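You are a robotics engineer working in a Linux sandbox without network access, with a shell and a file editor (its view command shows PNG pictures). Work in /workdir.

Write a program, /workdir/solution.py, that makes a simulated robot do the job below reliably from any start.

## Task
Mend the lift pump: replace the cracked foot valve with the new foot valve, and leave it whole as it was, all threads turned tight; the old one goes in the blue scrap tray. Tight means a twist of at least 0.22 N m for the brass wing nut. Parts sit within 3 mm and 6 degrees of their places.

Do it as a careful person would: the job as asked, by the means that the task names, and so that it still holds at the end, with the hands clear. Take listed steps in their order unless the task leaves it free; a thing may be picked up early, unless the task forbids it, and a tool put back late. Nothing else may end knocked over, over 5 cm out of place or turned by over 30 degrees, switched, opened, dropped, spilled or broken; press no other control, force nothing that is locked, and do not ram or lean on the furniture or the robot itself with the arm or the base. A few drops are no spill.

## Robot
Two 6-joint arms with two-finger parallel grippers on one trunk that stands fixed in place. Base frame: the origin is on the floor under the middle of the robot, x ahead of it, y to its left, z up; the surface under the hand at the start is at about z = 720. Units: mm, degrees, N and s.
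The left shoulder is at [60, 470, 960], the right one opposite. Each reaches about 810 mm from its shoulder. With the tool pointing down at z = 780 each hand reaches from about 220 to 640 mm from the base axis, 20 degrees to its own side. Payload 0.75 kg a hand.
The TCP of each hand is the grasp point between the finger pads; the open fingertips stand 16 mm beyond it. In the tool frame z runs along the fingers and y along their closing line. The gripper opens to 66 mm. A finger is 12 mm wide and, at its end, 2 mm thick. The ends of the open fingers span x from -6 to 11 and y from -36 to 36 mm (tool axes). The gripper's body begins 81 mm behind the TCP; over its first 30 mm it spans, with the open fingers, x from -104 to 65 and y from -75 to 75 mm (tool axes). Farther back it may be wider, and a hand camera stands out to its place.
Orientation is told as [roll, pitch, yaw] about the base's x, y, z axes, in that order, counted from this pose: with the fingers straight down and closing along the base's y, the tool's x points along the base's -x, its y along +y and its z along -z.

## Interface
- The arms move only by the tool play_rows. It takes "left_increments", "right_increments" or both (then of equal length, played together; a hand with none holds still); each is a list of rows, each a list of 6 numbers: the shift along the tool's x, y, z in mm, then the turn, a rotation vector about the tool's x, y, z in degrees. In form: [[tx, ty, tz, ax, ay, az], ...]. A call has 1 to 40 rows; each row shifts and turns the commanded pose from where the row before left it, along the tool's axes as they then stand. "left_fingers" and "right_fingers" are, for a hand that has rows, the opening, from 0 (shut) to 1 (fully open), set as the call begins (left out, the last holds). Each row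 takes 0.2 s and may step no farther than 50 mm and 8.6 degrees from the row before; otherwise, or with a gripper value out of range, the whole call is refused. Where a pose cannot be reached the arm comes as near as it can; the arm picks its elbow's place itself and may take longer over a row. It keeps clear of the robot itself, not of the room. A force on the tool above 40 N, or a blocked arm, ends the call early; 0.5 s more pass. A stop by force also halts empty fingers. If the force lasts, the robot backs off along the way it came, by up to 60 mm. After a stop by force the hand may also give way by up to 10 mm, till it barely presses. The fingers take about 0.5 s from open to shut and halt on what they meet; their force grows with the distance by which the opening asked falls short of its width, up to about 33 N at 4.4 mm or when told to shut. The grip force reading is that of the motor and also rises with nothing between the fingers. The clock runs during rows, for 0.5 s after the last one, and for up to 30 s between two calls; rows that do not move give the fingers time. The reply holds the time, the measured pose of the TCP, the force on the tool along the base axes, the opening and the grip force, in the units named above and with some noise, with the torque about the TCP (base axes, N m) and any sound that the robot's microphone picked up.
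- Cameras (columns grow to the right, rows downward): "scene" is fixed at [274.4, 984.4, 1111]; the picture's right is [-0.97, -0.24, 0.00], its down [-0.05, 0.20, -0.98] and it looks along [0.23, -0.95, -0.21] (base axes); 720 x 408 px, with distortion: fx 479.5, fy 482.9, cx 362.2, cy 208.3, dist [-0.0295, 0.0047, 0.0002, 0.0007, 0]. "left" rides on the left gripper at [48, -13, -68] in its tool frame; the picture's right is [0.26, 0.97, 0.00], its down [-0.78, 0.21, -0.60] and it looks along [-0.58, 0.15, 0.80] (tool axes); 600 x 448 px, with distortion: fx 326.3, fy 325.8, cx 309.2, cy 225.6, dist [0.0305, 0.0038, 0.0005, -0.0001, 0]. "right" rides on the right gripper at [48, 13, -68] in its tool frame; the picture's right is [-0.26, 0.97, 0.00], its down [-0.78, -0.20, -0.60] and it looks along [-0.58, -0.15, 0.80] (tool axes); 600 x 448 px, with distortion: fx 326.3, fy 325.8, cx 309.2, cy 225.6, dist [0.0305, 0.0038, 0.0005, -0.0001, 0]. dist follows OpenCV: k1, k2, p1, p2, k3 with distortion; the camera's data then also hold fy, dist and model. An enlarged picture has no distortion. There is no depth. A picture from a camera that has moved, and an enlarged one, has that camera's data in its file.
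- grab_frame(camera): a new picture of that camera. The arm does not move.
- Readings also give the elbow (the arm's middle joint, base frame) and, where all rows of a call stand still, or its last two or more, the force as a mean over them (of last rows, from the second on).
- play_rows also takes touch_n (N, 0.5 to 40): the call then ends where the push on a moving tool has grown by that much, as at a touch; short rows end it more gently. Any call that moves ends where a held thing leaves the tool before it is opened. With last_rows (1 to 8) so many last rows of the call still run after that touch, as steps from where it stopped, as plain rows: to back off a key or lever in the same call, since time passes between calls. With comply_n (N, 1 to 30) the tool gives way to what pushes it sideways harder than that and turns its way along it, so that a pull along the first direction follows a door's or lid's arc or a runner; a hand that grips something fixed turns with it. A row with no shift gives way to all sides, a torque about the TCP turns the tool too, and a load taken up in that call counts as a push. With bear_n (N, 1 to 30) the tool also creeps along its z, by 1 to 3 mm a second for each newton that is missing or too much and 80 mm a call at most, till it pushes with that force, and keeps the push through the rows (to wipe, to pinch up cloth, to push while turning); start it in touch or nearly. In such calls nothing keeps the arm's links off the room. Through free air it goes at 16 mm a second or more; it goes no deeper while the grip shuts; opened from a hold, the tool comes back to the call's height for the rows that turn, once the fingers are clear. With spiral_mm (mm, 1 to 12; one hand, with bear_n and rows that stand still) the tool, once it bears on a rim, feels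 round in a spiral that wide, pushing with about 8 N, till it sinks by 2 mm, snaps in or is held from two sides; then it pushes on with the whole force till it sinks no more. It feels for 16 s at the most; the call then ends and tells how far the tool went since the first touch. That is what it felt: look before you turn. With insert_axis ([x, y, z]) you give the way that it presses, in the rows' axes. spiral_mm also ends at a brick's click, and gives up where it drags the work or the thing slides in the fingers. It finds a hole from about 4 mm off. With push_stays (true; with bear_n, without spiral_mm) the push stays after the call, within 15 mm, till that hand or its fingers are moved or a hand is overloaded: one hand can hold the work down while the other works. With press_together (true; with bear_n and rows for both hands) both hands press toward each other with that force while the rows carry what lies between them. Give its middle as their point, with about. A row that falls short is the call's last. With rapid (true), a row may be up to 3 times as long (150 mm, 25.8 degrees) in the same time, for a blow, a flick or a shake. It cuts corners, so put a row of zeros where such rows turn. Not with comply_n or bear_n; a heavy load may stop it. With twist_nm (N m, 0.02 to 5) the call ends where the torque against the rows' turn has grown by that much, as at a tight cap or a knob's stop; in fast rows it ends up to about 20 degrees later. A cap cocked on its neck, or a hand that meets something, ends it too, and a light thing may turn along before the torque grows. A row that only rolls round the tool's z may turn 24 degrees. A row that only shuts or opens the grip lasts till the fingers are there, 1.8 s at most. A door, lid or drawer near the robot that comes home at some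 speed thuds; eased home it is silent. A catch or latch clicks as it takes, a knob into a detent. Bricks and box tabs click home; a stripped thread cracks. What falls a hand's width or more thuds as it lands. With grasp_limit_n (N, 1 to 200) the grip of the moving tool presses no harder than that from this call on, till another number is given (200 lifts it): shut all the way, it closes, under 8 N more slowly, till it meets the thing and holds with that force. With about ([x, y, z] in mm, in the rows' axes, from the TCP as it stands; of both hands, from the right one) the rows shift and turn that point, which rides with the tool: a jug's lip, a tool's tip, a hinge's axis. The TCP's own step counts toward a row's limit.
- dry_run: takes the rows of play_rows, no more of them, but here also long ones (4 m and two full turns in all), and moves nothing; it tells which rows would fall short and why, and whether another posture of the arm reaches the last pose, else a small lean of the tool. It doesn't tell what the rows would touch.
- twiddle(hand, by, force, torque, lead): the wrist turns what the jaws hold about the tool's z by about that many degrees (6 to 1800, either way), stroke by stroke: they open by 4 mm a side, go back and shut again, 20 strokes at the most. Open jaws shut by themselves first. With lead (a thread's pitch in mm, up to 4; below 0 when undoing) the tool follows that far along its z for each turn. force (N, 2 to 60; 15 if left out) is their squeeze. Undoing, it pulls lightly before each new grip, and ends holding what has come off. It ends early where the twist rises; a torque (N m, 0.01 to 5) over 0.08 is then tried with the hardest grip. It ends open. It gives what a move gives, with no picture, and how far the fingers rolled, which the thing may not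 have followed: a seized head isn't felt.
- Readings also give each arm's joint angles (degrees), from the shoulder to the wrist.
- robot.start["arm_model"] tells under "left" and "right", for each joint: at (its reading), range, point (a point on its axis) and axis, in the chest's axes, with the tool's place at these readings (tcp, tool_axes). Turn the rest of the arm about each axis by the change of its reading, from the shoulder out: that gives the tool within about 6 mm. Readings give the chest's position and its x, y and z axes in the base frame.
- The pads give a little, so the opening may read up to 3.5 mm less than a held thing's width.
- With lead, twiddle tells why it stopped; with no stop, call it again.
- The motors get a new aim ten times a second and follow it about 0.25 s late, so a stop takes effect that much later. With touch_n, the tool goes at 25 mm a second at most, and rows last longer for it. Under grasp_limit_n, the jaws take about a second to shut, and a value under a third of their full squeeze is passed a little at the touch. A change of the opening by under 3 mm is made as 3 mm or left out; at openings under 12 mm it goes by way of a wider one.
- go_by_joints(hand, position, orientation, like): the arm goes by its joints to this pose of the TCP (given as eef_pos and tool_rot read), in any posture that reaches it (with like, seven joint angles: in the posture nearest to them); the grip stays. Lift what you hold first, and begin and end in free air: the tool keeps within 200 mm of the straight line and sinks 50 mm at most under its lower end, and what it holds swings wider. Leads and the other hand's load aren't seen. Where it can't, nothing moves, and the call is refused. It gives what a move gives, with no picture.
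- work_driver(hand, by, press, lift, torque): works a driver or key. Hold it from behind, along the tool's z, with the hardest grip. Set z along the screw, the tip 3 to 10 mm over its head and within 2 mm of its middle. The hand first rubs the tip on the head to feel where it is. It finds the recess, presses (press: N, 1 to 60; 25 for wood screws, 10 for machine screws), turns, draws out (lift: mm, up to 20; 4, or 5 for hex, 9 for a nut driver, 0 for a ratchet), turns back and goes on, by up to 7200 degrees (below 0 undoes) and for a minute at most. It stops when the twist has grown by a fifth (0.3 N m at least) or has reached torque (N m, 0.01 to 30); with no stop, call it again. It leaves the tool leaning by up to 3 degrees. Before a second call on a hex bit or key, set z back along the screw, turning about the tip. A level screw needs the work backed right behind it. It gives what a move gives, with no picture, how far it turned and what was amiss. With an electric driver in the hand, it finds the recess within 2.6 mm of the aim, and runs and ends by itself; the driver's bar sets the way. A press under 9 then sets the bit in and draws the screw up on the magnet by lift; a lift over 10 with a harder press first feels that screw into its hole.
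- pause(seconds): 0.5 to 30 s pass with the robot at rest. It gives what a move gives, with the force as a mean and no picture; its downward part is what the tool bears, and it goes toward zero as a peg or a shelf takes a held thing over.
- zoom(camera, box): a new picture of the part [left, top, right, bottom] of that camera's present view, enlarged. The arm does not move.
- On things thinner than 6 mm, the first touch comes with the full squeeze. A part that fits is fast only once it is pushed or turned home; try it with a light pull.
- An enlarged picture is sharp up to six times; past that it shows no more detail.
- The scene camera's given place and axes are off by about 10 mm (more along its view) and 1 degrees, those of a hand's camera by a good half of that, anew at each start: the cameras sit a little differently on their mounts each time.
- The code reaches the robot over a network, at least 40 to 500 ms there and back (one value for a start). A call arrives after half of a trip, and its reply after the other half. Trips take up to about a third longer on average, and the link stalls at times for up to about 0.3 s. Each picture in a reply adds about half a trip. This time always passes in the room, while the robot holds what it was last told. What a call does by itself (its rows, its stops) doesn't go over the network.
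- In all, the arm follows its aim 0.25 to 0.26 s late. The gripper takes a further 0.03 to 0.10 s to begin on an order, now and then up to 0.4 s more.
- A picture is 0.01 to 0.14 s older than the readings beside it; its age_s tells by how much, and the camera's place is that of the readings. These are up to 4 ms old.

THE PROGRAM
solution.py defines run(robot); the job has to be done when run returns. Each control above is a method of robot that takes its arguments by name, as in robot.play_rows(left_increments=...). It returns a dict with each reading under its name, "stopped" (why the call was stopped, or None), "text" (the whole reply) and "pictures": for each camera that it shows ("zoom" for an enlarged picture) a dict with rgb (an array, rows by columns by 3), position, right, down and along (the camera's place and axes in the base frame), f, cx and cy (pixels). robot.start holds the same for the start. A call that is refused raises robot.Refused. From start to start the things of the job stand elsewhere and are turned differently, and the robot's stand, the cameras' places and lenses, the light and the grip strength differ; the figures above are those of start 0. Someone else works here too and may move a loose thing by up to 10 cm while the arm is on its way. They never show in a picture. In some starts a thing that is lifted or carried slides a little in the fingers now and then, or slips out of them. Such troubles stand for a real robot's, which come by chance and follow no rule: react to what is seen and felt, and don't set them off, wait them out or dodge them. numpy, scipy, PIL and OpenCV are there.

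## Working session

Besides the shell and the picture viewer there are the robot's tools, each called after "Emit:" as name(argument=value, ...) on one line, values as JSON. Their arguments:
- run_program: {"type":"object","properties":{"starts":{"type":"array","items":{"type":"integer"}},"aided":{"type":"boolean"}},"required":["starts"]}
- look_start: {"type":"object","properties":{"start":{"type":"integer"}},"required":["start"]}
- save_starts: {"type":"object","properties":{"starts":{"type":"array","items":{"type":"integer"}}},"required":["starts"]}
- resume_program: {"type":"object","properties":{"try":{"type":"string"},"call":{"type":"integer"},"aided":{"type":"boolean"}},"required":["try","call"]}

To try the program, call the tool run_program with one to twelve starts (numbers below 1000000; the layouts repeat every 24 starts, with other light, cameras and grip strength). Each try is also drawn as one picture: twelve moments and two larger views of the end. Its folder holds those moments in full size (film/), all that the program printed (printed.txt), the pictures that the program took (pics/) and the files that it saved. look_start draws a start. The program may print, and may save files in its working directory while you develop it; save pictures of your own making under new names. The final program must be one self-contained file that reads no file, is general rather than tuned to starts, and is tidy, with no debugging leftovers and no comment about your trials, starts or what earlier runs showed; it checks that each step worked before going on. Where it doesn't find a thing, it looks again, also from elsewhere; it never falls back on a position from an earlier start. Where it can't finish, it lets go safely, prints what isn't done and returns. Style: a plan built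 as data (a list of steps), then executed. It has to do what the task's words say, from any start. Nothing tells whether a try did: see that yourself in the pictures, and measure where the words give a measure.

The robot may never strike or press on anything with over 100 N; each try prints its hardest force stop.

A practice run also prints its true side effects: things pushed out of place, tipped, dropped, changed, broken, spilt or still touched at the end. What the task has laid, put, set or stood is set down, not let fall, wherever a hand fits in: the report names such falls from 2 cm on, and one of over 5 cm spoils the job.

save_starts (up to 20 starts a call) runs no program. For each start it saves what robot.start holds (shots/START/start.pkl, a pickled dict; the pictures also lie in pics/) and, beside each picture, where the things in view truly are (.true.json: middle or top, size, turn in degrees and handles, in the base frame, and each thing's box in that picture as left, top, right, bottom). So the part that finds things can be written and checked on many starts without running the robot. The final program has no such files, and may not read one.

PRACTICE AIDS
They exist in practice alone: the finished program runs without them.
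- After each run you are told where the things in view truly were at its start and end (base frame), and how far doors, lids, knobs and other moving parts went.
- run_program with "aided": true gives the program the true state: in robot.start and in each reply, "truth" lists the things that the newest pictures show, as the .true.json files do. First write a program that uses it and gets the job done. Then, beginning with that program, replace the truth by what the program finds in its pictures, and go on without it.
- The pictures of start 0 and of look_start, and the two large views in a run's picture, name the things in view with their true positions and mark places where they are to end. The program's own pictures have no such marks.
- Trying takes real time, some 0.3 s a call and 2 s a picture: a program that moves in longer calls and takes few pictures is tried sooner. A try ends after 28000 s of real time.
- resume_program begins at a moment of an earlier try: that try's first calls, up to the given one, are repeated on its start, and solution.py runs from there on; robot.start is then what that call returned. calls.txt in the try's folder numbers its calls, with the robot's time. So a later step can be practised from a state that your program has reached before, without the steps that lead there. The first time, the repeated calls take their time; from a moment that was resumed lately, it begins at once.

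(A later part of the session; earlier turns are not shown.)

Emit:
run_program(starts=[1008,1009,1010,1011,1012,1013,1014,1015,1016,1017,1018,1019])

```text
start 1008: the program ran to its end; ended at 1003 s after 480 calls; force stops 0; side effects: none; picture: runs/048_start1008/film.png
truly, at the start (base frame, mm): new foot valve middle [396.0, 290.0, 732.0], turned -60.0 degrees; pump barrel middle [532.0, 280.0, 810.0], turned -90.0 degrees; pump head middle [555.0, 280.0, 872.0], turned -90.0 degrees; brass wing nut middle [555.0, 332.0, 884.0], turned -90.0 degrees; brass wing nut middle [555.0, 228.0, 884.0], turned -90.0 degrees; red pump knob middle [555.0, 280.0, 913.0], turned -90.0 degrees; blue scrap tray top [480.0, -40.0, 724.0], turned -90.0 degrees; brass bush middle [375.0, -546.0, 731.0], turned -90.0 degrees; brass bush middle [445.0, -540.0, 731.0], turned -90.0 degrees; pale roller middle [570.0, -547.0, 793.0], turned -90.0 degrees; brass bush middle [375.0, -614.0, 731.0], turned -90.0 degrees; brass bush middle [445.0, -608.0, 731.0], turned -90.0 degrees; pale roller middle [570.0, -625.0, 793.0], turned -90.0 degrees; brass bush middle [445.0, -676.0, 731.0], turned -90.0 degrees; brass bush middle [375.0, -682.0, 731.0], turned -90.0 degrees; roller holder middle [570.0, -625.0, 734.0], turned -90.0 degrees
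truly, at the end (base frame, mm): new foot valve middle [396.0, 290.0, 732.0], turned -60.0 degrees; pump barrel middle [431.0, 296.0, 770.0], turned -107.0 degrees; pump plunger middle [462.0, 279.0, 797.0], turned -108.0 degrees; pump head middle [373.0, 567.0, 732.0], turned -57.0 degrees; brass wing nut middle [518.0, 455.0, 733.0], turned -25.0 degrees; brass wing nut middle [425.0, 164.0, 733.0], turned -70.0 degrees; red pump knob middle [421.0, 401.0, 738.0], turned -78.0 degrees; cracked foot valve middle [481.0, -28.0, 736.0], turned -17.0 degrees; blue scrap tray top [480.0, -40.0, 724.0], turned -90.0 degrees; brass bush middle [375.0, -546.0, 731.0], turned -90.0 degrees; brass bush middle [445.0, -540.0, 731.0], turned -90.0 degrees; pale roller middle [570.0, -547.0, 793.0], turned -90.0 degrees; brass bush middle [375.0, -614.0, 731.0], turned -90.0 degrees; brass bush middle [445.0, -608.0, 731.0], turned -90.0 degrees; pale roller middle [570.0, -625.0, 793.0], turned -90.0 degrees; brass bush middle [445.0, -676.0, 731.0], turned -90.0 degrees
measure the pump
find the new valve
find the tray
pull the knob off
push the plunger down
unscrew the left wing nut
unscrew the right wing nut
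lift off the barrel with its head and plunger
  the barrel is not in the fingers as it should be
  the barrel is nowhere to be seen
  the barrel is nowhere to be seen
lay the cracked valve in the tray
seat the new valve
  the hand has no room to take the new valve
  the hand has no room to take the new valve
  the hand has no room to take the new valve
  the hand has no room to take the new valve
  the hand has no room to take the new valve
  the hand has no room to take the new valve
Stopped: the hand has no room to take the new valve. Not done: seat the new valve; put the barrel back with its head and plunger; start the left wing nut; run the left wing nut down; start the right wing nut; screw the right wing nut tight; screw the left wing nut tight; try the right wing nut again; put the knob on the plunger; press the knob home; see that the cracked valve lies in the tray; look the pump over.

start 1009: the program ran to its end; ended at 1253 s after 731 calls; force stops 0; side effects: none; picture: runs/048_start1009/film.png
truly, at the start (base frame, mm): new foot valve middle [352.0, 366.0, 732.0], turned 127.0 degrees; pump barrel middle [482.0, 330.0, 810.0], turned -90.0 degrees; pump plunger middle [505.0, 330.0, 844.0], turned -90.0 degrees; pump head middle [505.0, 330.0, 872.0], turned -90.0 degrees; brass wing nut middle [505.0, 382.0, 884.0], turned -90.0 degrees; brass wing nut middle [505.0, 278.0, 884.0], turned -90.0 degrees; red pump knob middle [505.0, 330.0, 913.0], turned -90.0 degrees; blue scrap tray top [430.0, 10.0, 724.0], turned -90.0 degrees; pale roller middle [520.0, -497.0, 793.0], turned -90.0 degrees; brass bush middle [395.0, -490.0, 731.0], turned -90.0 degrees; pale roller middle [520.0, -575.0, 793.0], turned -90.0 degrees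; brass bush middle [325.0, -496.0, 731.0], turned -90.0 degrees; brass bush middle [395.0, -558.0, 731.0], turned -90.0 degrees; brass bush middle [325.0, -564.0, 731.0], turned -90.0 degrees; dark king roller middle [520.0, -653.0, 805.0], turned -90.0 degrees; brass bush middle [395.0, -626.0, 731.0], turned -90.0 degrees
truly, at the end (base frame, mm): pump barrel middle [481.0, 332.0, 810.0], turned -91.0 degrees; pump plunger middle [505.0, 331.0, 844.0], turned -91.0 degrees; pump head middle [505.0, 331.0, 872.0], turned -90.0 degrees; brass wing nut middle [505.0, 382.0, 884.0], turned -79.0 degrees; brass wing nut middle [505.0, 278.0, 884.0], turned -29.0 degrees; red pump knob middle [505.0, 331.0, 913.0], turned -87.0 degrees; cracked foot valve middle [430.0, 10.0, 736.0], turned -179.0 degrees; blue scrap tray top [430.0, 10.0, 724.0], turned -90.0 degrees; pale roller middle [520.0, -497.0, 793.0], turned -90.0 degrees; brass bush middle [395.0, -490.0, 731.0], turned -90.0 degrees; pale roller middle [520.0, -575.0, 793.0], turned -90.0 degrees; brass bush middle [325.0, -496.0, 731.0], turned -90.0 degrees; brass bush middle [395.0, -558.0, 731.0], turned -90.0 degrees; brass bush middle [325.0, -564.0, 731.0], turned -90.0 degrees; dark king roller middle [520.0, -653.0, 805.0], turned -90.0 degrees; brass bush middle [395.0, -626.0, 731.0], turned -90.0 degrees
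measure the pump
find the new valve
find the tray
pull the knob off
push the plunger down
unscrew the left wing nut
unscrew the right wing nut
lift off the barrel with its head and plunger
lay the cracked valve in the tray
seat the new valve
put the barrel back with its head and plunger
start the left wing nut
run the left wing nut down
start the right wing nut
screw the right wing nut tight
screw the left wing nut tight
try the right wing nut again
put the knob on the plunger
press the knob home
see that the cracked valve lies in the tray
look the pump over
The pump is mended and the cracked valve lies in the tray.

start 1010: the program ran to its end; ended at 1509 s after 862 calls; force stops 0; side effects: none; picture: runs/048_start1010/film.png
truly, at the start (base frame, mm): new foot valve middle [391.0, 263.0, 732.0], turned 102.0 degrees; pump barrel middle [532.0, 280.0, 810.0], turned -90.0 degrees; pump head middle [555.0, 280.0, 872.0], turned -90.0 degrees; brass wing nut middle [555.0, 332.0, 884.0], turned -90.0 degrees; brass wing nut middle [555.0, 228.0, 884.0], turned -90.0 degrees; red pump knob middle [555.0, 280.0, 913.0], turned -90.0 degrees; blue scrap tray top [480.0, -40.0, 724.0], turned -90.0 degrees; brass bush middle [375.0, -546.0, 731.0], turned -90.0 degrees; brass bush middle [445.0, -540.0, 731.0], turned -90.0 degrees; pale roller middle [570.0, -547.0, 793.0], turned -90.0 degrees; brass bush middle [375.0, -614.0, 731.0], turned -90.0 degrees; brass bush middle [445.0, -608.0, 731.0], turned -90.0 degrees; pale roller middle [570.0, -625.0, 793.0], turned -90.0 degrees; brass bush middle [445.0, -676.0, 731.0], turned -90.0 degrees; brass bush middle [375.0, -682.0, 731.0], turned -90.0 degrees; roller holder middle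 [570.0, -625.0, 734.0], turned -90.0 degrees
truly, at the end (base frame, mm): pump barrel middle [531.0, 281.0, 810.0], turned -89.0 degrees; pump plunger middle [554.0, 281.0, 844.0], turned -89.0 degrees; pump head middle [554.0, 281.0, 872.0], turned -90.0 degrees; brass wing nut middle [555.0, 332.0, 884.0], turned 18.0 degrees; brass wing nut middle [555.0, 228.0, 884.0], turned 96.0 degrees; red pump knob middle [554.0, 281.0, 913.0], turned -93.0 degrees; cracked foot valve middle [486.0, -29.0, 736.0], turned -105.0 degrees; blue scrap tray top [480.0, -40.0, 724.0], turned -90.0 degrees; brass bush middle [375.0, -546.0, 731.0], turned -90.0 degrees; brass bush middle [445.0, -540.0, 731.0], turned -90.0 degrees; pale roller middle [570.0, -547.0, 793.0], turned -90.0 degrees; brass bush middle [375.0, -614.0, 731.0], turned -90.0 degrees; brass bush middle [445.0, -608.0, 731.0], turned -90.0 degrees; pale roller middle [570.0, -625.0, 793.0], turned -90.0 degrees; brass bush middle [445.0, -676.0, 731.0], turned -90.0 degrees; brass bush middle [375.0, -682.0, 731.0], turned -90.0 degrees
measure the pump
find the new valve
find the tray
pull the knob off
push the plunger down
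unscrew the left wing nut
unscrew the right wing nut
lift off the barrel with its head and plunger
lay the cracked valve in the tray
seat the new valve
put the barrel back with its head and plunger
start the left wing nut
run the left wing nut down
start the right wing nut
  a part slipped out of the fingers
screw the right wing nut tight
screw the left wing nut tight
try the right wing nut again
put the knob on the plunger
press the knob home
see that the cracked valve lies in the tray
look the pump over
The pump is mended and the cracked valve lies in the tray.

start 1011: the program ran to its end; ended at 1291 s after 648 calls; force stops 0; side effects: none; picture: runs/048_start1011/film.png
truly, at the start (base frame, mm): new foot valve middle [333.0, 363.0, 732.0], turned 94.0 degrees; pump barrel middle [432.0, 280.0, 810.0], turned -90.0 degrees; pump head middle [455.0, 280.0, 872.0], turned -90.0 degrees; brass wing nut middle [455.0, 332.0, 884.0], turned -90.0 degrees; brass wing nut middle [455.0, 228.0, 884.0], turned -90.0 degrees; red pump knob middle [455.0, 280.0, 913.0], turned -90.0 degrees; blue scrap tray top [380.0, -40.0, 724.0], turned -90.0 degrees; pale roller middle [470.0, -547.0, 793.0], turned -90.0 degrees; pale roller middle [470.0, -625.0, 793.0], turned -90.0 degrees; brass bush middle [345.0, -540.0, 731.0], turned -90.0 degrees; brass bush middle [275.0, -546.0, 731.0], turned -90.0 degrees; brass bush middle [345.0, -608.0, 731.0], turned -90.0 degrees; roller holder middle [470.0, -625.0, 734.0], turned -90.0 degrees; dark king roller middle [470.0, -703.0, 805.0], turned -90.0 degrees; brass bush middle [275.0, -614.0, 731.0], turned -90.0 degrees; brass bush middle [345.0, -676.0, 731.0], turned -90.0 degrees
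truly, at the end (base frame, mm): pump barrel middle [431.0, 281.0, 810.0], turned -90.0 degrees; pump plunger middle [454.0, 281.0, 844.0], turned -90.0 degrees; pump head middle [455.0, 280.0, 872.0], turned -90.0 degrees; brass wing nut middle [455.0, 332.0, 884.0], turned -44.0 degrees; brass wing nut middle [455.0, 228.0, 884.0], turned -92.0 degrees; red pump knob middle [454.0, 281.0, 913.0], turned -89.0 degrees; cracked foot valve middle [377.0, -31.0, 736.0], turned 179.0 degrees; blue scrap tray top [380.0, -40.0, 724.0], turned -90.0 degrees; pale roller middle [470.0, -547.0, 793.0], turned -90.0 degrees; pale roller middle [470.0, -625.0, 793.0], turned -90.0 degrees; brass bush middle [345.0, -540.0, 731.0], turned -90.0 degrees; brass bush middle [275.0, -546.0, 731.0], turned -90.0 degrees; brass bush middle [345.0, -608.0, 731.0], turned -90.0 degrees; roller holder middle [470.0, -625.0, 734.0], turned -90.0 degrees; dark king roller middle [470.0, -703.0, 805.0], turned -90.0 degrees; brass bush middle [275.0, -614.0, 731.0], turned -90.0 degrees
measure the pump
find the new valve
find the tray
pull the knob off
push the plunger down
unscrew the left wing nut
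unscrew the right wing nut
lift off the barrel with its head and plunger
lay the cracked valve in the tray
seat the new valve
put the barrel back with its head and plunger
start the left wing nut
run the left wing nut down
start the right wing nut
screw the right wing nut tight
screw the left wing nut tight
try the right wing nut again
put the knob on the plunger
press the knob home
see that the cracked valve lies in the tray
look the pump over
The pump is mended and the cracked valve lies in the tray.

start 1012: the program ran to its end; ended at 1339 s after 780 calls; force stops 0; side effects: none; picture: runs/048_start1012/film.png
truly, at the start (base frame, mm): new foot valve middle [381.0, 291.0, 732.0], turned -120.0 degrees; pump barrel middle [532.0, 280.0, 810.0], turned -90.0 degrees; pump plunger middle [555.0, 280.0, 844.0], turned -90.0 degrees; pump head middle [555.0, 280.0, 872.0], turned -90.0 degrees; brass wing nut middle [555.0, 332.0, 884.0], turned -90.0 degrees; brass wing nut middle [555.0, 228.0, 884.0], turned -90.0 degrees; red pump knob middle [555.0, 280.0, 913.0], turned -90.0 degrees; blue scrap tray top [480.0, -40.0, 724.0], turned -90.0 degrees; brass bush middle [375.0, -546.0, 731.0], turned -90.0 degrees; brass bush middle [445.0, -540.0, 731.0], turned -90.0 degrees; pale roller middle [570.0, -547.0, 793.0], turned -90.0 degrees; brass bush middle [375.0, -614.0, 731.0], turned -90.0 degrees; brass bush middle [445.0, -608.0, 731.0], turned -90.0 degrees; pale roller middle [570.0, -625.0, 793.0], turned -90.0 degrees; brass bush middle [445.0, -676.0, 731.0], turned -90.0 degrees; brass bush middle [375.0, -682.0, 731.0], turned -90.0 degrees
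truly, at the end (base frame, mm): pump barrel middle [531.0, 281.0, 810.0], turned -90.0 degrees; pump plunger middle [555.0, 280.0, 845.0], turned -89.0 degrees; pump head middle [555.0, 280.0, 872.0], turned -91.0 degrees; brass wing nut middle [555.0, 332.0, 885.0], turned 80.0 degrees; brass wing nut middle [555.0, 228.0, 884.0], turned -53.0 degrees; red pump knob middle [555.0, 280.0, 913.0], turned -95.0 degrees; cracked foot valve middle [484.0, -25.0, 736.0], turned -105.0 degrees; blue scrap tray top [480.0, -40.0, 724.0], turned -90.0 degrees; brass bush middle [375.0, -546.0, 731.0], turned -90.0 degrees; brass bush middle [445.0, -540.0, 731.0], turned -90.0 degrees; pale roller middle [570.0, -547.0, 793.0], turned -90.0 degrees; brass bush middle [375.0, -614.0, 731.0], turned -90.0 degrees; brass bush middle [445.0, -608.0, 731.0], turned -90.0 degrees; pale roller middle [570.0, -625.0, 793.0], turned -90.0 degrees; brass bush middle [445.0, -676.0, 731.0], turned -90.0 degrees; brass bush middle [375.0, -682.0, 731.0], turned -90.0 degrees
measure the pump
find the new valve
find the tray
pull the knob off
push the plunger down
unscrew the left wing nut
unscrew the right wing nut
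lift off the barrel with its head and plunger
lay the cracked valve in the tray
seat the new valve
put the barrel back with its head and plunger
  the barrel is not in the fingers as it should be
start the left wing nut
run the left wing nut down
start the right wing nut
screw the right wing nut tight
screw the left wing nut tight
try the right wing nut again
put the knob on the plunger
press the knob home
see that the cracked valve lies in the tray
look the pump over
The pump is mended and the cracked valve lies in the tray.

start 1013: the program ran to its end; ended at 1370 s after 745 calls; force stops 0; side effects: none; picture: runs/048_start1013/film.png
truly, at the start (base frame, mm): new foot valve middle [348.0, 363.0, 732.0], turned -8.0 degrees; pump barrel middle [482.0, 330.0, 810.0], turned -90.0 degrees; pump plunger middle [505.0, 330.0, 844.0], turned -90.0 degrees; pump head middle [505.0, 330.0, 872.0], turned -90.0 degrees; brass wing nut middle [505.0, 382.0, 884.0], turned -90.0 degrees; brass wing nut middle [505.0, 278.0, 884.0], turned -90.0 degrees; red pump knob middle [505.0, 330.0, 913.0], turned -90.0 degrees; blue scrap tray top [430.0, 10.0, 724.0], turned -90.0 degrees; pale roller middle [520.0, -497.0, 793.0], turned -90.0 degrees; brass bush middle [395.0, -490.0, 731.0], turned -90.0 degrees; pale roller middle [520.0, -575.0, 793.0], turned -90.0 degrees; brass bush middle [325.0, -496.0, 731.0], turned -90.0 degrees; brass bush middle [395.0, -558.0, 731.0], turned -90.0 degrees; brass bush middle [325.0, -564.0, 731.0], turned -90.0 degrees; dark king roller middle [520.0, -653.0, 805.0], turned -90.0 degrees; brass bush middle [395.0, -626.0, 731.0], turned -90.0 degrees
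truly, at the end (base frame, mm): pump barrel middle [482.0, 331.0, 810.0], turned -91.0 degrees; pump plunger middle [505.0, 330.0, 844.0], turned -91.0 degrees; pump head middle [505.0, 330.0, 872.0], turned -90.0 degrees; brass wing nut middle [505.0, 382.0, 884.0], turned 38.0 degrees; brass wing nut middle [505.0, 278.0, 884.0], turned -20.0 degrees; red pump knob middle [505.0, 330.0, 913.0], turned 58.0 degrees; cracked foot valve middle [431.0, 9.0, 736.0], turned 178.0 degrees; blue scrap tray top [430.0, 10.0, 724.0], turned -90.0 degrees; pale roller middle [520.0, -497.0, 793.0], turned -90.0 degrees; brass bush middle [395.0, -490.0, 731.0], turned -90.0 degrees; pale roller middle [520.0, -575.0, 793.0], turned -90.0 degrees; brass bush middle [325.0, -496.0, 731.0], turned -90.0 degrees; brass bush middle [395.0, -558.0, 731.0], turned -90.0 degrees; brass bush middle [325.0, -564.0, 731.0], turned -90.0 degrees; dark king roller middle [520.0, -653.0, 805.0], turned -90.0 degrees; brass bush middle [395.0, -626.0, 731.0], turned -90.0 degrees
measure the pump
find the new valve
find the tray
pull the knob off
push the plunger down
unscrew the left wing nut
unscrew the right wing nut
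lift off the barrel with its head and plunger
lay the cracked valve in the tray
seat the new valve
put the barrel back with its head and plunger
start the left wing nut
run the left wing nut down
start the right wing nut
screw the right wing nut tight
screw the left wing nut tight
try the right wing nut again
put the knob on the plunger
  the knob does not lie as it seemed to
press the knob home
see that the cracked valve lies in the tray
look the pump over
The pump is mended and the cracked valve lies in the tray.

start 1014: the program ran to its end; ended at 1097 s after 560 calls; force stops 0; side effects: none; picture: runs/048_start1014/film.png
truly, at the start (base frame, mm): new foot valve middle [339.0, 378.0, 732.0], turned 66.0 degrees; pump barrel middle [482.0, 330.0, 810.0], turned -90.0 degrees; pump plunger middle [505.0, 330.0, 844.0], turned -90.0 degrees; pump head middle [505.0, 330.0, 872.0], turned -90.0 degrees; brass wing nut middle [505.0, 382.0, 884.0], turned -90.0 degrees; brass wing nut middle [505.0, 278.0, 884.0], turned -90.0 degrees; red pump knob middle [505.0, 330.0, 913.0], turned -90.0 degrees; blue scrap tray top [430.0, 10.0, 724.0], turned -90.0 degrees; blue scrap tray middle [430.0, 10.0, 734.0], turned -90.0 degrees
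truly, at the end (base frame, mm): new foot valve middle [339.0, 378.0, 732.0], turned 66.0 degrees; pump barrel middle [310.0, 339.0, 741.0], turned -79.0 degrees; pump plunger middle [282.0, 323.0, 747.0], turned -93.0 degrees; pump head middle [243.0, 323.0, 748.0], turned -91.0 degrees; brass wing nut middle [476.0, 500.0, 733.0], turned -22.0 degrees; brass wing nut middle [468.0, 150.0, 733.0], turned -80.0 degrees; red pump knob middle [368.0, 212.0, 738.0], turned -109.0 degrees; cracked foot valve middle [505.0, 330.0, 768.0], turned -90.0 degrees; blue scrap tray top [430.0, 10.0, 724.0], turned -90.0 degrees; pale roller middle [520.0, -497.0, 793.0], turned -90.0 degrees; brass bush middle [395.0, -490.0, 731.0], turned -90.0 degrees; brass bush middle [325.0, -496.0, 731.0], turned -90.0 degrees; pale roller middle [520.0, -575.0, 793.0], turned -90.0 degrees; brass bush middle [395.0, -558.0, 731.0], turned -90.0 degrees; brass bush middle [325.0, -564.0, 731.0], turned -90.0 degrees; brass bush middle [395.0, -626.0, 731.0], turned -90.0 degrees
measure the pump
find the new valve
find the tray
pull the knob off
push the plunger down
unscrew the left wing nut
unscrew the right wing nut
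lift off the barrel with its head and plunger
  a part slipped out of the fingers
  the barrel is nowhere to be seen
  the barrel is nowhere to be seen
  the barrel is nowhere to be seen
  the barrel is nowhere to be seen
  the barrel is nowhere to be seen
Stopped: the barrel is nowhere to be seen. Not done: lift off the barrel with its head and plunger; lay the cracked valve in the tray; seat the new valve; put the barrel back with its head and plunger; start the left wing nut; run the left wing nut down; start the right wing nut; screw the right wing nut tight; screw the left wing nut tight; try the right wing nut again; put the knob on the plunger; press the knob home; see that the cracked valve lies in the tray; look the pump over.

start 1015: the program ran to its end; ended at 1924 s after 1066 calls; force stops 0; side effects: none; picture: runs/048_start1015/film.png
truly, at the start (base frame, mm): new foot valve middle [416.0, -46.0, 732.0], turned 129.0 degrees; pump barrel middle [539.0, -143.0, 810.0], turned -135.0 degrees; pump plunger middle [555.0, -159.0, 844.0], turned -135.0 degrees; pump head middle [555.0, -159.0, 872.0], turned -135.0 degrees; brass wing nut middle [592.0, -122.0, 884.0], turned -135.0 degrees; brass wing nut middle [518.0, -196.0, 884.0], turned -135.0 degrees; red pump knob middle [555.0, -159.0, 913.0], turned -135.0 degrees; blue scrap tray middle [276.0, -332.0, 734.0], turned -135.0 degrees; leaflet middle [793.0, -250.0, 853.0], turned -136.0 degrees
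truly, at the end (base frame, mm): new foot valve middle [554.0, -160.0, 767.0], turned 88.0 degrees; pump barrel middle [540.0, -143.0, 810.0], turned -136.0 degrees; pump plunger middle [555.0, -160.0, 845.0], turned 38.0 degrees; pump head middle [555.0, -159.0, 872.0], turned -135.0 degrees; brass wing nut middle [592.0, -122.0, 885.0], turned 85.0 degrees; brass wing nut middle [518.0, -196.0, 884.0], turned -97.0 degrees; red pump knob middle [555.0, -159.0, 913.0], turned 38.0 degrees; cracked foot valve middle [291.0, -324.0, 736.0], turned -120.0 degrees; blue scrap tray middle [276.0, -332.0, 734.0], turned -135.0 degrees; leaflet middle [793.0, -250.0, 853.0], turned -136.0 degrees
measure the pump
find the new valve
find the tray
pull the knob off
push the plunger down
unscrew the left wing nut
unscrew the right wing nut
lift off the barrel with its head and plunger
lay the cracked valve in the tray
seat the new valve
put the barrel back with its head and plunger
start the left wing nut
run the left wing nut down
start the right wing nut
screw the right wing nut tight
screw the left wing nut tight
try the right wing nut again
put the knob on the plunger
press the knob home
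see that the cracked valve lies in the tray
look the pump over
The pump is mended and the cracked valve lies in the tray.

start 1016: the program ran to its end; ended at 1381 s after 878 calls; force stops 0; side effects: none; picture: runs/048_start1016/film.png
truly, at the start (base frame, mm): new foot valve middle [297.0, 396.0, 732.0], turned -133.0 degrees; pump barrel middle [532.0, 280.0, 810.0], turned -90.0 degrees; pump head middle [555.0, 280.0, 872.0], turned -90.0 degrees; brass wing nut middle [555.0, 332.0, 884.0], turned -90.0 degrees; brass wing nut middle [555.0, 228.0, 884.0], turned -90.0 degrees; red pump knob middle [555.0, 280.0, 913.0], turned -90.0 degrees; blue scrap tray top [480.0, -40.0, 724.0], turned -90.0 degrees; brass bush middle [375.0, -546.0, 731.0], turned -90.0 degrees; brass bush middle [445.0, -540.0, 731.0], turned -90.0 degrees; pale roller middle [570.0, -547.0, 793.0], turned -90.0 degrees; brass bush middle [375.0, -614.0, 731.0], turned -90.0 degrees; brass bush middle [445.0, -608.0, 731.0], turned -90.0 degrees; pale roller middle [570.0, -625.0, 793.0], turned -90.0 degrees; brass bush middle [445.0, -676.0, 731.0], turned -90.0 degrees; brass bush middle [375.0, -682.0, 731.0], turned -90.0 degrees; roller holder middle [570.0, -625.0, 734.0], turned -90.0 degrees
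truly, at the end (base frame, mm): pump barrel middle [532.0, 281.0, 810.0], turned -90.0 degrees; pump plunger middle [555.0, 280.0, 845.0], turned -91.0 degrees; pump head middle [556.0, 280.0, 872.0], turned -90.0 degrees; brass wing nut middle [555.0, 332.0, 885.0], turned -127.0 degrees; brass wing nut middle [555.0, 228.0, 884.0], turned 163.0 degrees; red pump knob middle [555.0, 280.0, 913.0], turned -104.0 degrees; cracked foot valve middle [481.0, -28.0, 736.0], turned -106.0 degrees; blue scrap tray top [480.0, -40.0, 724.0], turned -90.0 degrees; brass bush middle [375.0, -546.0, 731.0], turned -90.0 degrees; brass bush middle [445.0, -540.0, 731.0], turned -90.0 degrees; pale roller middle [570.0, -547.0, 793.0], turned -90.0 degrees; brass bush middle [375.0, -614.0, 731.0], turned -90.0 degrees; brass bush middle [445.0, -608.0, 731.0], turned -90.0 degrees; pale roller middle [570.0, -625.0, 793.0], turned -90.0 degrees; brass bush middle [445.0, -676.0, 731.0], turned -90.0 degrees; brass bush middle [375.0, -682.0, 731.0], turned -90.0 degrees
measure the pump
find the new valve
find the tray
pull the knob off
push the plunger down
unscrew the left wing nut
unscrew the right wing nut
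lift off the barrel with its head and plunger
lay the cracked valve in the tray
seat the new valve
put the barrel back with its head and plunger
  a part slipped out of the fingers
start the left wing nut
run the left wing nut down
start the right wing nut
screw the right wing nut tight
screw the left wing nut tight
try the right wing nut again
put the knob on the plunger
press the knob home
see that the cracked valve lies in the tray
look the pump over
The pump is mended and the cracked valve lies in the tray.

start 1017: the program ran to its end; ended at 1090 s after 660 calls; force stops 0; side effects: none; picture: runs/048_start1017/film.png
truly, at the start (base frame, mm): new foot valve middle [301.0, 359.0, 732.0], turned -111.0 degrees; pump barrel middle [432.0, 330.0, 810.0], turned -90.0 degrees; pump head middle [455.0, 330.0, 872.0], turned -90.0 degrees; brass wing nut middle [455.0, 382.0, 884.0], turned -90.0 degrees; brass wing nut middle [455.0, 278.0, 884.0], turned -90.0 degrees; red pump knob middle [455.0, 330.0, 913.0], turned -90.0 degrees; blue scrap tray top [380.0, 10.0, 724.0], turned -90.0 degrees; blue scrap tray middle [380.0, 10.0, 734.0], turned -90.0 degrees; leaflet middle [645.0, 438.0, 853.0], turned -87.0 degrees
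truly, at the end (base frame, mm): pump barrel middle [431.0, 331.0, 810.0], turned -91.0 degrees; pump plunger middle [454.0, 330.0, 845.0], turned -91.0 degrees; pump head middle [455.0, 330.0, 872.0], turned -90.0 degrees; brass wing nut middle [455.0, 382.0, 885.0], turned 55.0 degrees; brass wing nut middle [455.0, 278.0, 884.0], turned -35.0 degrees; red pump knob middle [454.0, 330.0, 913.0], turned -84.0 degrees; cracked foot valve middle [385.0, 9.0, 736.0], turned -166.0 degrees; blue scrap tray top [380.0, 10.0, 724.0], turned -90.0 degrees; pale roller middle [470.0, -497.0, 793.0], turned -90.0 degrees; pale roller middle [470.0, -575.0, 793.0], turned -90.0 degrees; brass bush middle [345.0, -490.0, 731.0], turned -90.0 degrees; brass bush middle [345.0, -558.0, 731.0], turned -90.0 degrees; brass bush middle [275.0, -496.0, 731.0], turned -90.0 degrees; dark king roller middle [470.0, -653.0, 805.0], turned -90.0 degrees; brass bush middle [275.0, -564.0, 731.0], turned -90.0 degrees; roller holder middle [470.0, -575.0, 734.0], turned -90.0 degrees
measure the pump
find the new valve
find the tray
pull the knob off
push the plunger down
unscrew the left wing nut
unscrew the right wing nut
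lift off the barrel with its head and plunger
lay the cracked valve in the tray
seat the new valve
put the barrel back with its head and plunger
start the left wing nut
run the left wing nut down
start the right wing nut
screw the right wing nut tight
screw the left wing nut tight
try the right wing nut again
put the knob on the plunger
press the knob home
see that the cracked valve lies in the tray
look the pump over
The pump is mended and the cracked valve lies in the tray.

start 1018: the program ran to its end; ended at 1180 s after 718 calls; force stops 0; side effects: none; picture: runs/048_start1018/film.png
truly, at the start (base frame, mm): new foot valve middle [262.0, 393.0, 732.0], turned 23.0 degrees; pump barrel middle [482.0, 330.0, 810.0], turned -90.0 degrees; pump head middle [505.0, 330.0, 872.0], turned -90.0 degrees; brass wing nut middle [505.0, 382.0, 884.0], turned -90.0 degrees; brass wing nut middle [505.0, 278.0, 884.0], turned -90.0 degrees; red pump knob middle [505.0, 330.0, 913.0], turned -90.0 degrees; blue scrap tray top [430.0, 10.0, 724.0], turned -90.0 degrees; pale roller middle [520.0, -497.0, 793.0], turned -90.0 degrees; brass bush middle [395.0, -490.0, 731.0], turned -90.0 degrees; pale roller middle [520.0, -575.0, 793.0], turned -90.0 degrees; brass bush middle [325.0, -496.0, 731.0], turned -90.0 degrees; brass bush middle [395.0, -558.0, 731.0], turned -90.0 degrees; brass bush middle [325.0, -564.0, 731.0], turned -90.0 degrees; dark king roller middle [520.0, -653.0, 805.0], turned -90.0 degrees; brass bush middle [395.0, -626.0, 731.0], turned -90.0 degrees; roller holder middle [520.0, -575.0, 734.0], turned -90.0 degrees
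truly, at the end (base frame, mm): pump barrel middle [481.0, 330.0, 810.0], turned -90.0 degrees; pump plunger middle [504.0, 330.0, 844.0], turned -91.0 degrees; pump head middle [505.0, 330.0, 872.0], turned -90.0 degrees; brass wing nut middle [505.0, 382.0, 884.0], turned 16.0 degrees; brass wing nut middle [505.0, 278.0, 884.0], turned -35.0 degrees; red pump knob middle [504.0, 330.0, 913.0], turned -99.0 degrees; cracked foot valve middle [441.0, 9.0, 736.0], turned -167.0 degrees; blue scrap tray top [430.0, 10.0, 724.0], turned -90.0 degrees; pale roller middle [520.0, -497.0, 793.0], turned -90.0 degrees; brass bush middle [395.0, -490.0, 731.0], turned -90.0 degrees; pale roller middle [520.0, -575.0, 793.0], turned -90.0 degrees; brass bush middle [325.0, -496.0, 731.0], turned -90.0 degrees; brass bush middle [395.0, -558.0, 731.0], turned -90.0 degrees; brass bush middle [325.0, -564.0, 731.0], turned -90.0 degrees; dark king roller middle [520.0, -653.0, 805.0], turned -90.0 degrees; brass bush middle [395.0, -626.0, 731.0], turned -90.0 degrees
measure the pump
find the new valve
find the tray
pull the knob off
push the plunger down
unscrew the left wing nut
unscrew the right wing nut
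lift off the barrel with its head and plunger
lay the cracked valve in the tray
seat the new valve
put the barrel back with its head and plunger
start the left wing nut
run the left wing nut down
start the right wing nut
screw the right wing nut tight
screw the left wing nut tight
try the right wing nut again
put the knob on the plunger
press the knob home
see that the cracked valve lies in the tray
look the pump over
The pump is mended and the cracked valve lies in the tray.

start 1019: the program ran to its end; ended at 1183 s after 707 calls; force stops 0; side effects: none; picture: runs/048_start1019/film.png
truly, at the start (base frame, mm): new foot valve middle [363.0, 324.0, 732.0], turned 148.0 degrees; pump barrel middle [482.0, 330.0, 810.0], turned -90.0 degrees; pump head middle [505.0, 330.0, 872.0], turned -90.0 degrees; brass wing nut middle [505.0, 382.0, 884.0], turned -90.0 degrees; brass wing nut middle [505.0, 278.0, 884.0], turned -90.0 degrees; red pump knob middle [505.0, 330.0, 913.0], turned -90.0 degrees; blue scrap tray top [430.0, 10.0, 724.0], turned -90.0 degrees; pale roller middle [520.0, -497.0, 793.0], turned -90.0 degrees; brass bush middle [395.0, -490.0, 731.0], turned -90.0 degrees; pale roller middle [520.0, -575.0, 793.0], turned -90.0 degrees; brass bush middle [325.0, -496.0, 731.0], turned -90.0 degrees; brass bush middle [395.0, -558.0, 731.0], turned -90.0 degrees; brass bush middle [325.0, -564.0, 731.0], turned -90.0 degrees; dark king roller middle [520.0, -653.0, 805.0], turned -90.0 degrees; brass bush middle [395.0, -626.0, 731.0], turned -90.0 degrees; roller holder middle [520.0, -575.0, 734.0], turned -90.0 degrees
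truly, at the end (base frame, mm): pump barrel middle [481.0, 331.0, 810.0], turned -91.0 degrees; pump plunger middle [504.0, 331.0, 844.0], turned -91.0 degrees; pump head middle [504.0, 330.0, 872.0], turned -90.0 degrees; brass wing nut middle [505.0, 382.0, 884.0], turned 9.0 degrees; brass wing nut middle [505.0, 278.0, 884.0], turned 7.0 degrees; red pump knob middle [505.0, 331.0, 913.0], turned -103.0 degrees; cracked foot valve middle [434.0, 10.0, 736.0], turned -166.0 degrees; blue scrap tray top [430.0, 10.0, 724.0], turned -90.0 degrees; pale roller middle [520.0, -497.0, 793.0], turned -90.0 degrees; brass bush middle [395.0, -490.0, 731.0], turned -90.0 degrees; pale roller middle [520.0, -575.0, 793.0], turned -90.0 degrees; brass bush middle [325.0, -496.0, 731.0], turned -90.0 degrees; brass bush middle [395.0, -558.0, 731.0], turned -90.0 degrees; brass bush middle [325.0, -564.0, 731.0], turned -90.0 degrees; dark king roller middle [520.0, -653.0, 805.0], turned -90.0 degrees; brass bush middle [395.0, -626.0, 731.0], turned -90.0 degrees
measure the pump
find the new valve
find the tray
pull the knob off
push the plunger down
unscrew the left wing nut
unscrew the right wing nut
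lift off the barrel with its head and plunger
lay the cracked valve in the tray
seat the new valve
put the barrel back with its head and plunger
start the left wing nut
run the left wing nut down
start the right wing nut
screw the right wing nut tight
screw the left wing nut tight
try the right wing nut again
put the knob on the plunger
press the knob home
see that the cracked valve lies in the tray
look the pump over
The pump is mended and the cracked valve lies in the tray.
```

View /workdir/runs/048_start1008/film.png

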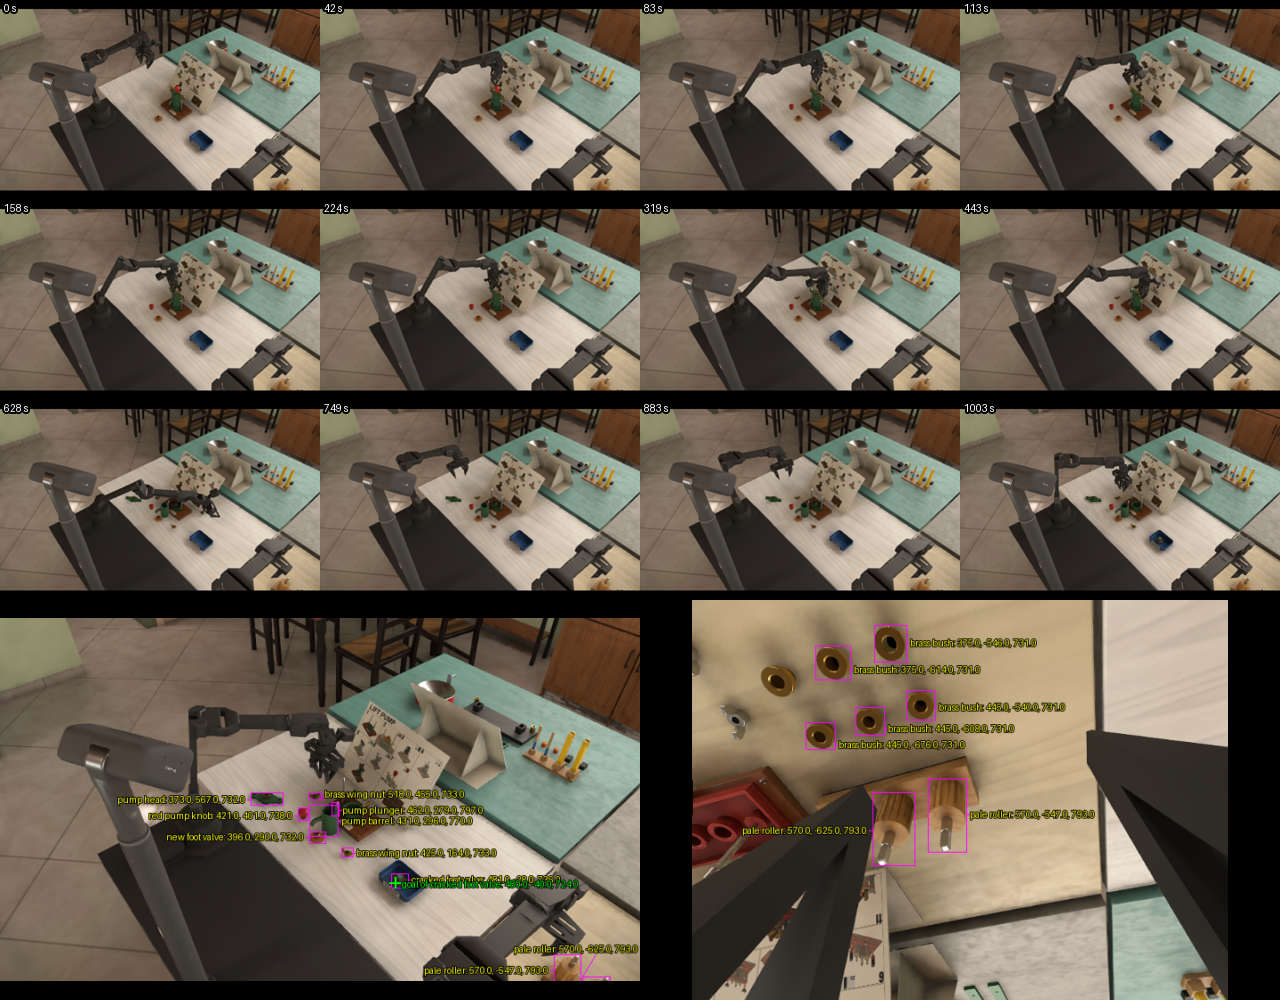

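View /workdir/runs/048_start1014/film.png

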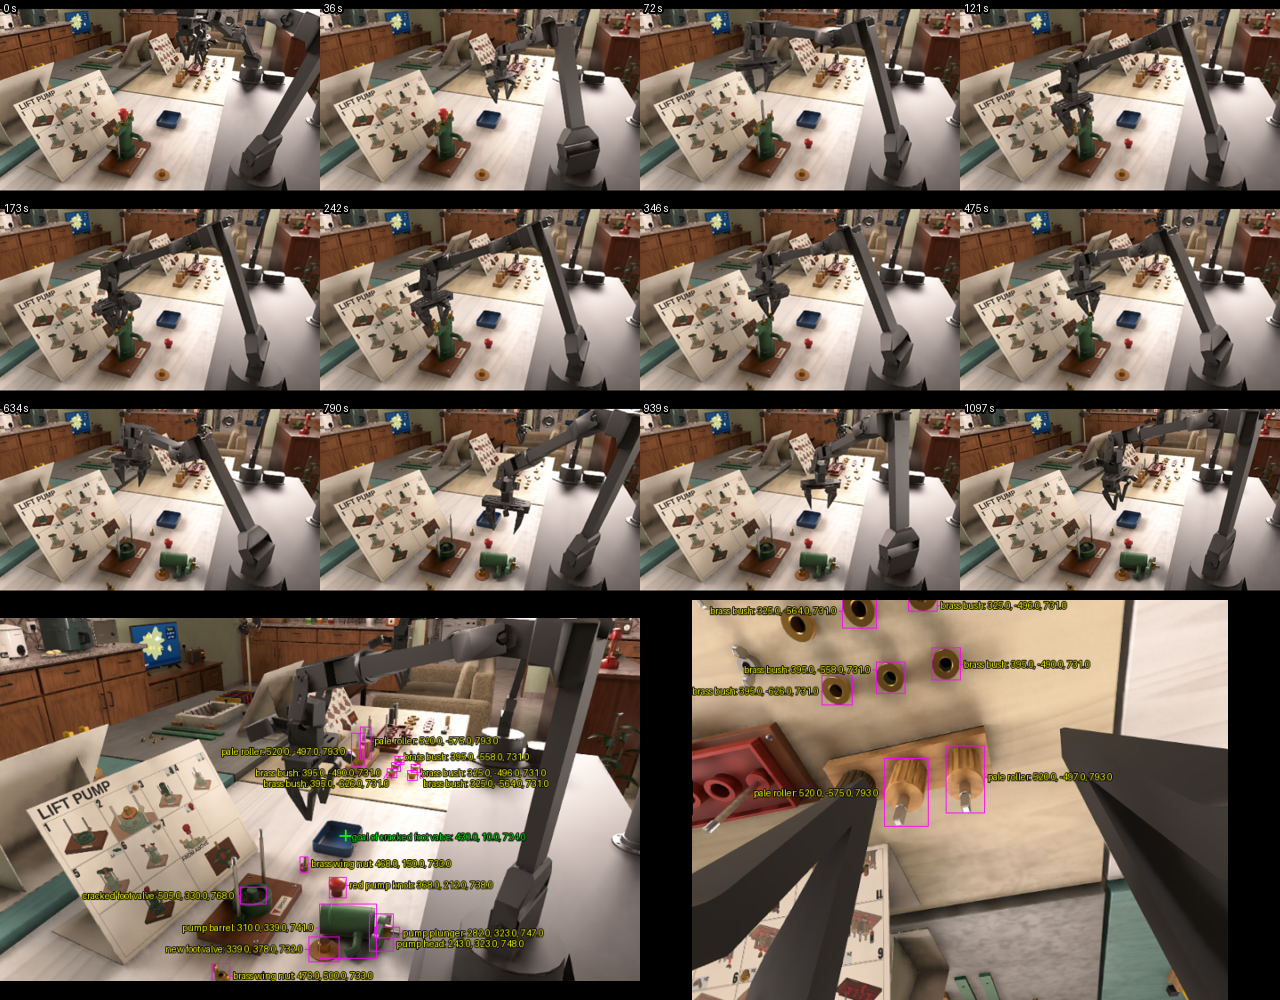

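```bash
cd /workdir && ls runs/048_start1008 runs/048_start1008/pics | head -30; wc -l runs/048_start1008/calls.txt; head -5 runs/048_start1008/calls.txt | cut -c1-300
```

```text
runs/048_start1008:
calls.txt
film
film.png
pics
printed.txt
solution.py

runs/048_start1008/pics:
000_left.json
000_left.png
000_right.json
000_right.png
000_scene.json
000_scene.png
002_left.json
002_left.png
004_left.json
004_left.png
008_left.json
008_left.png
012_left.json
012_left.png
014_left.json
014_left.png
017_left.json
017_left.png
019_left.json
019_left.png
022_left.json
480 runs/048_start1008/calls.txt
1 2.9 s play_rows
2 3.0 s grab_frame
3 4.7 s play_rows
4 4.9 s grab_frame
5 7.3 s play_rows
```

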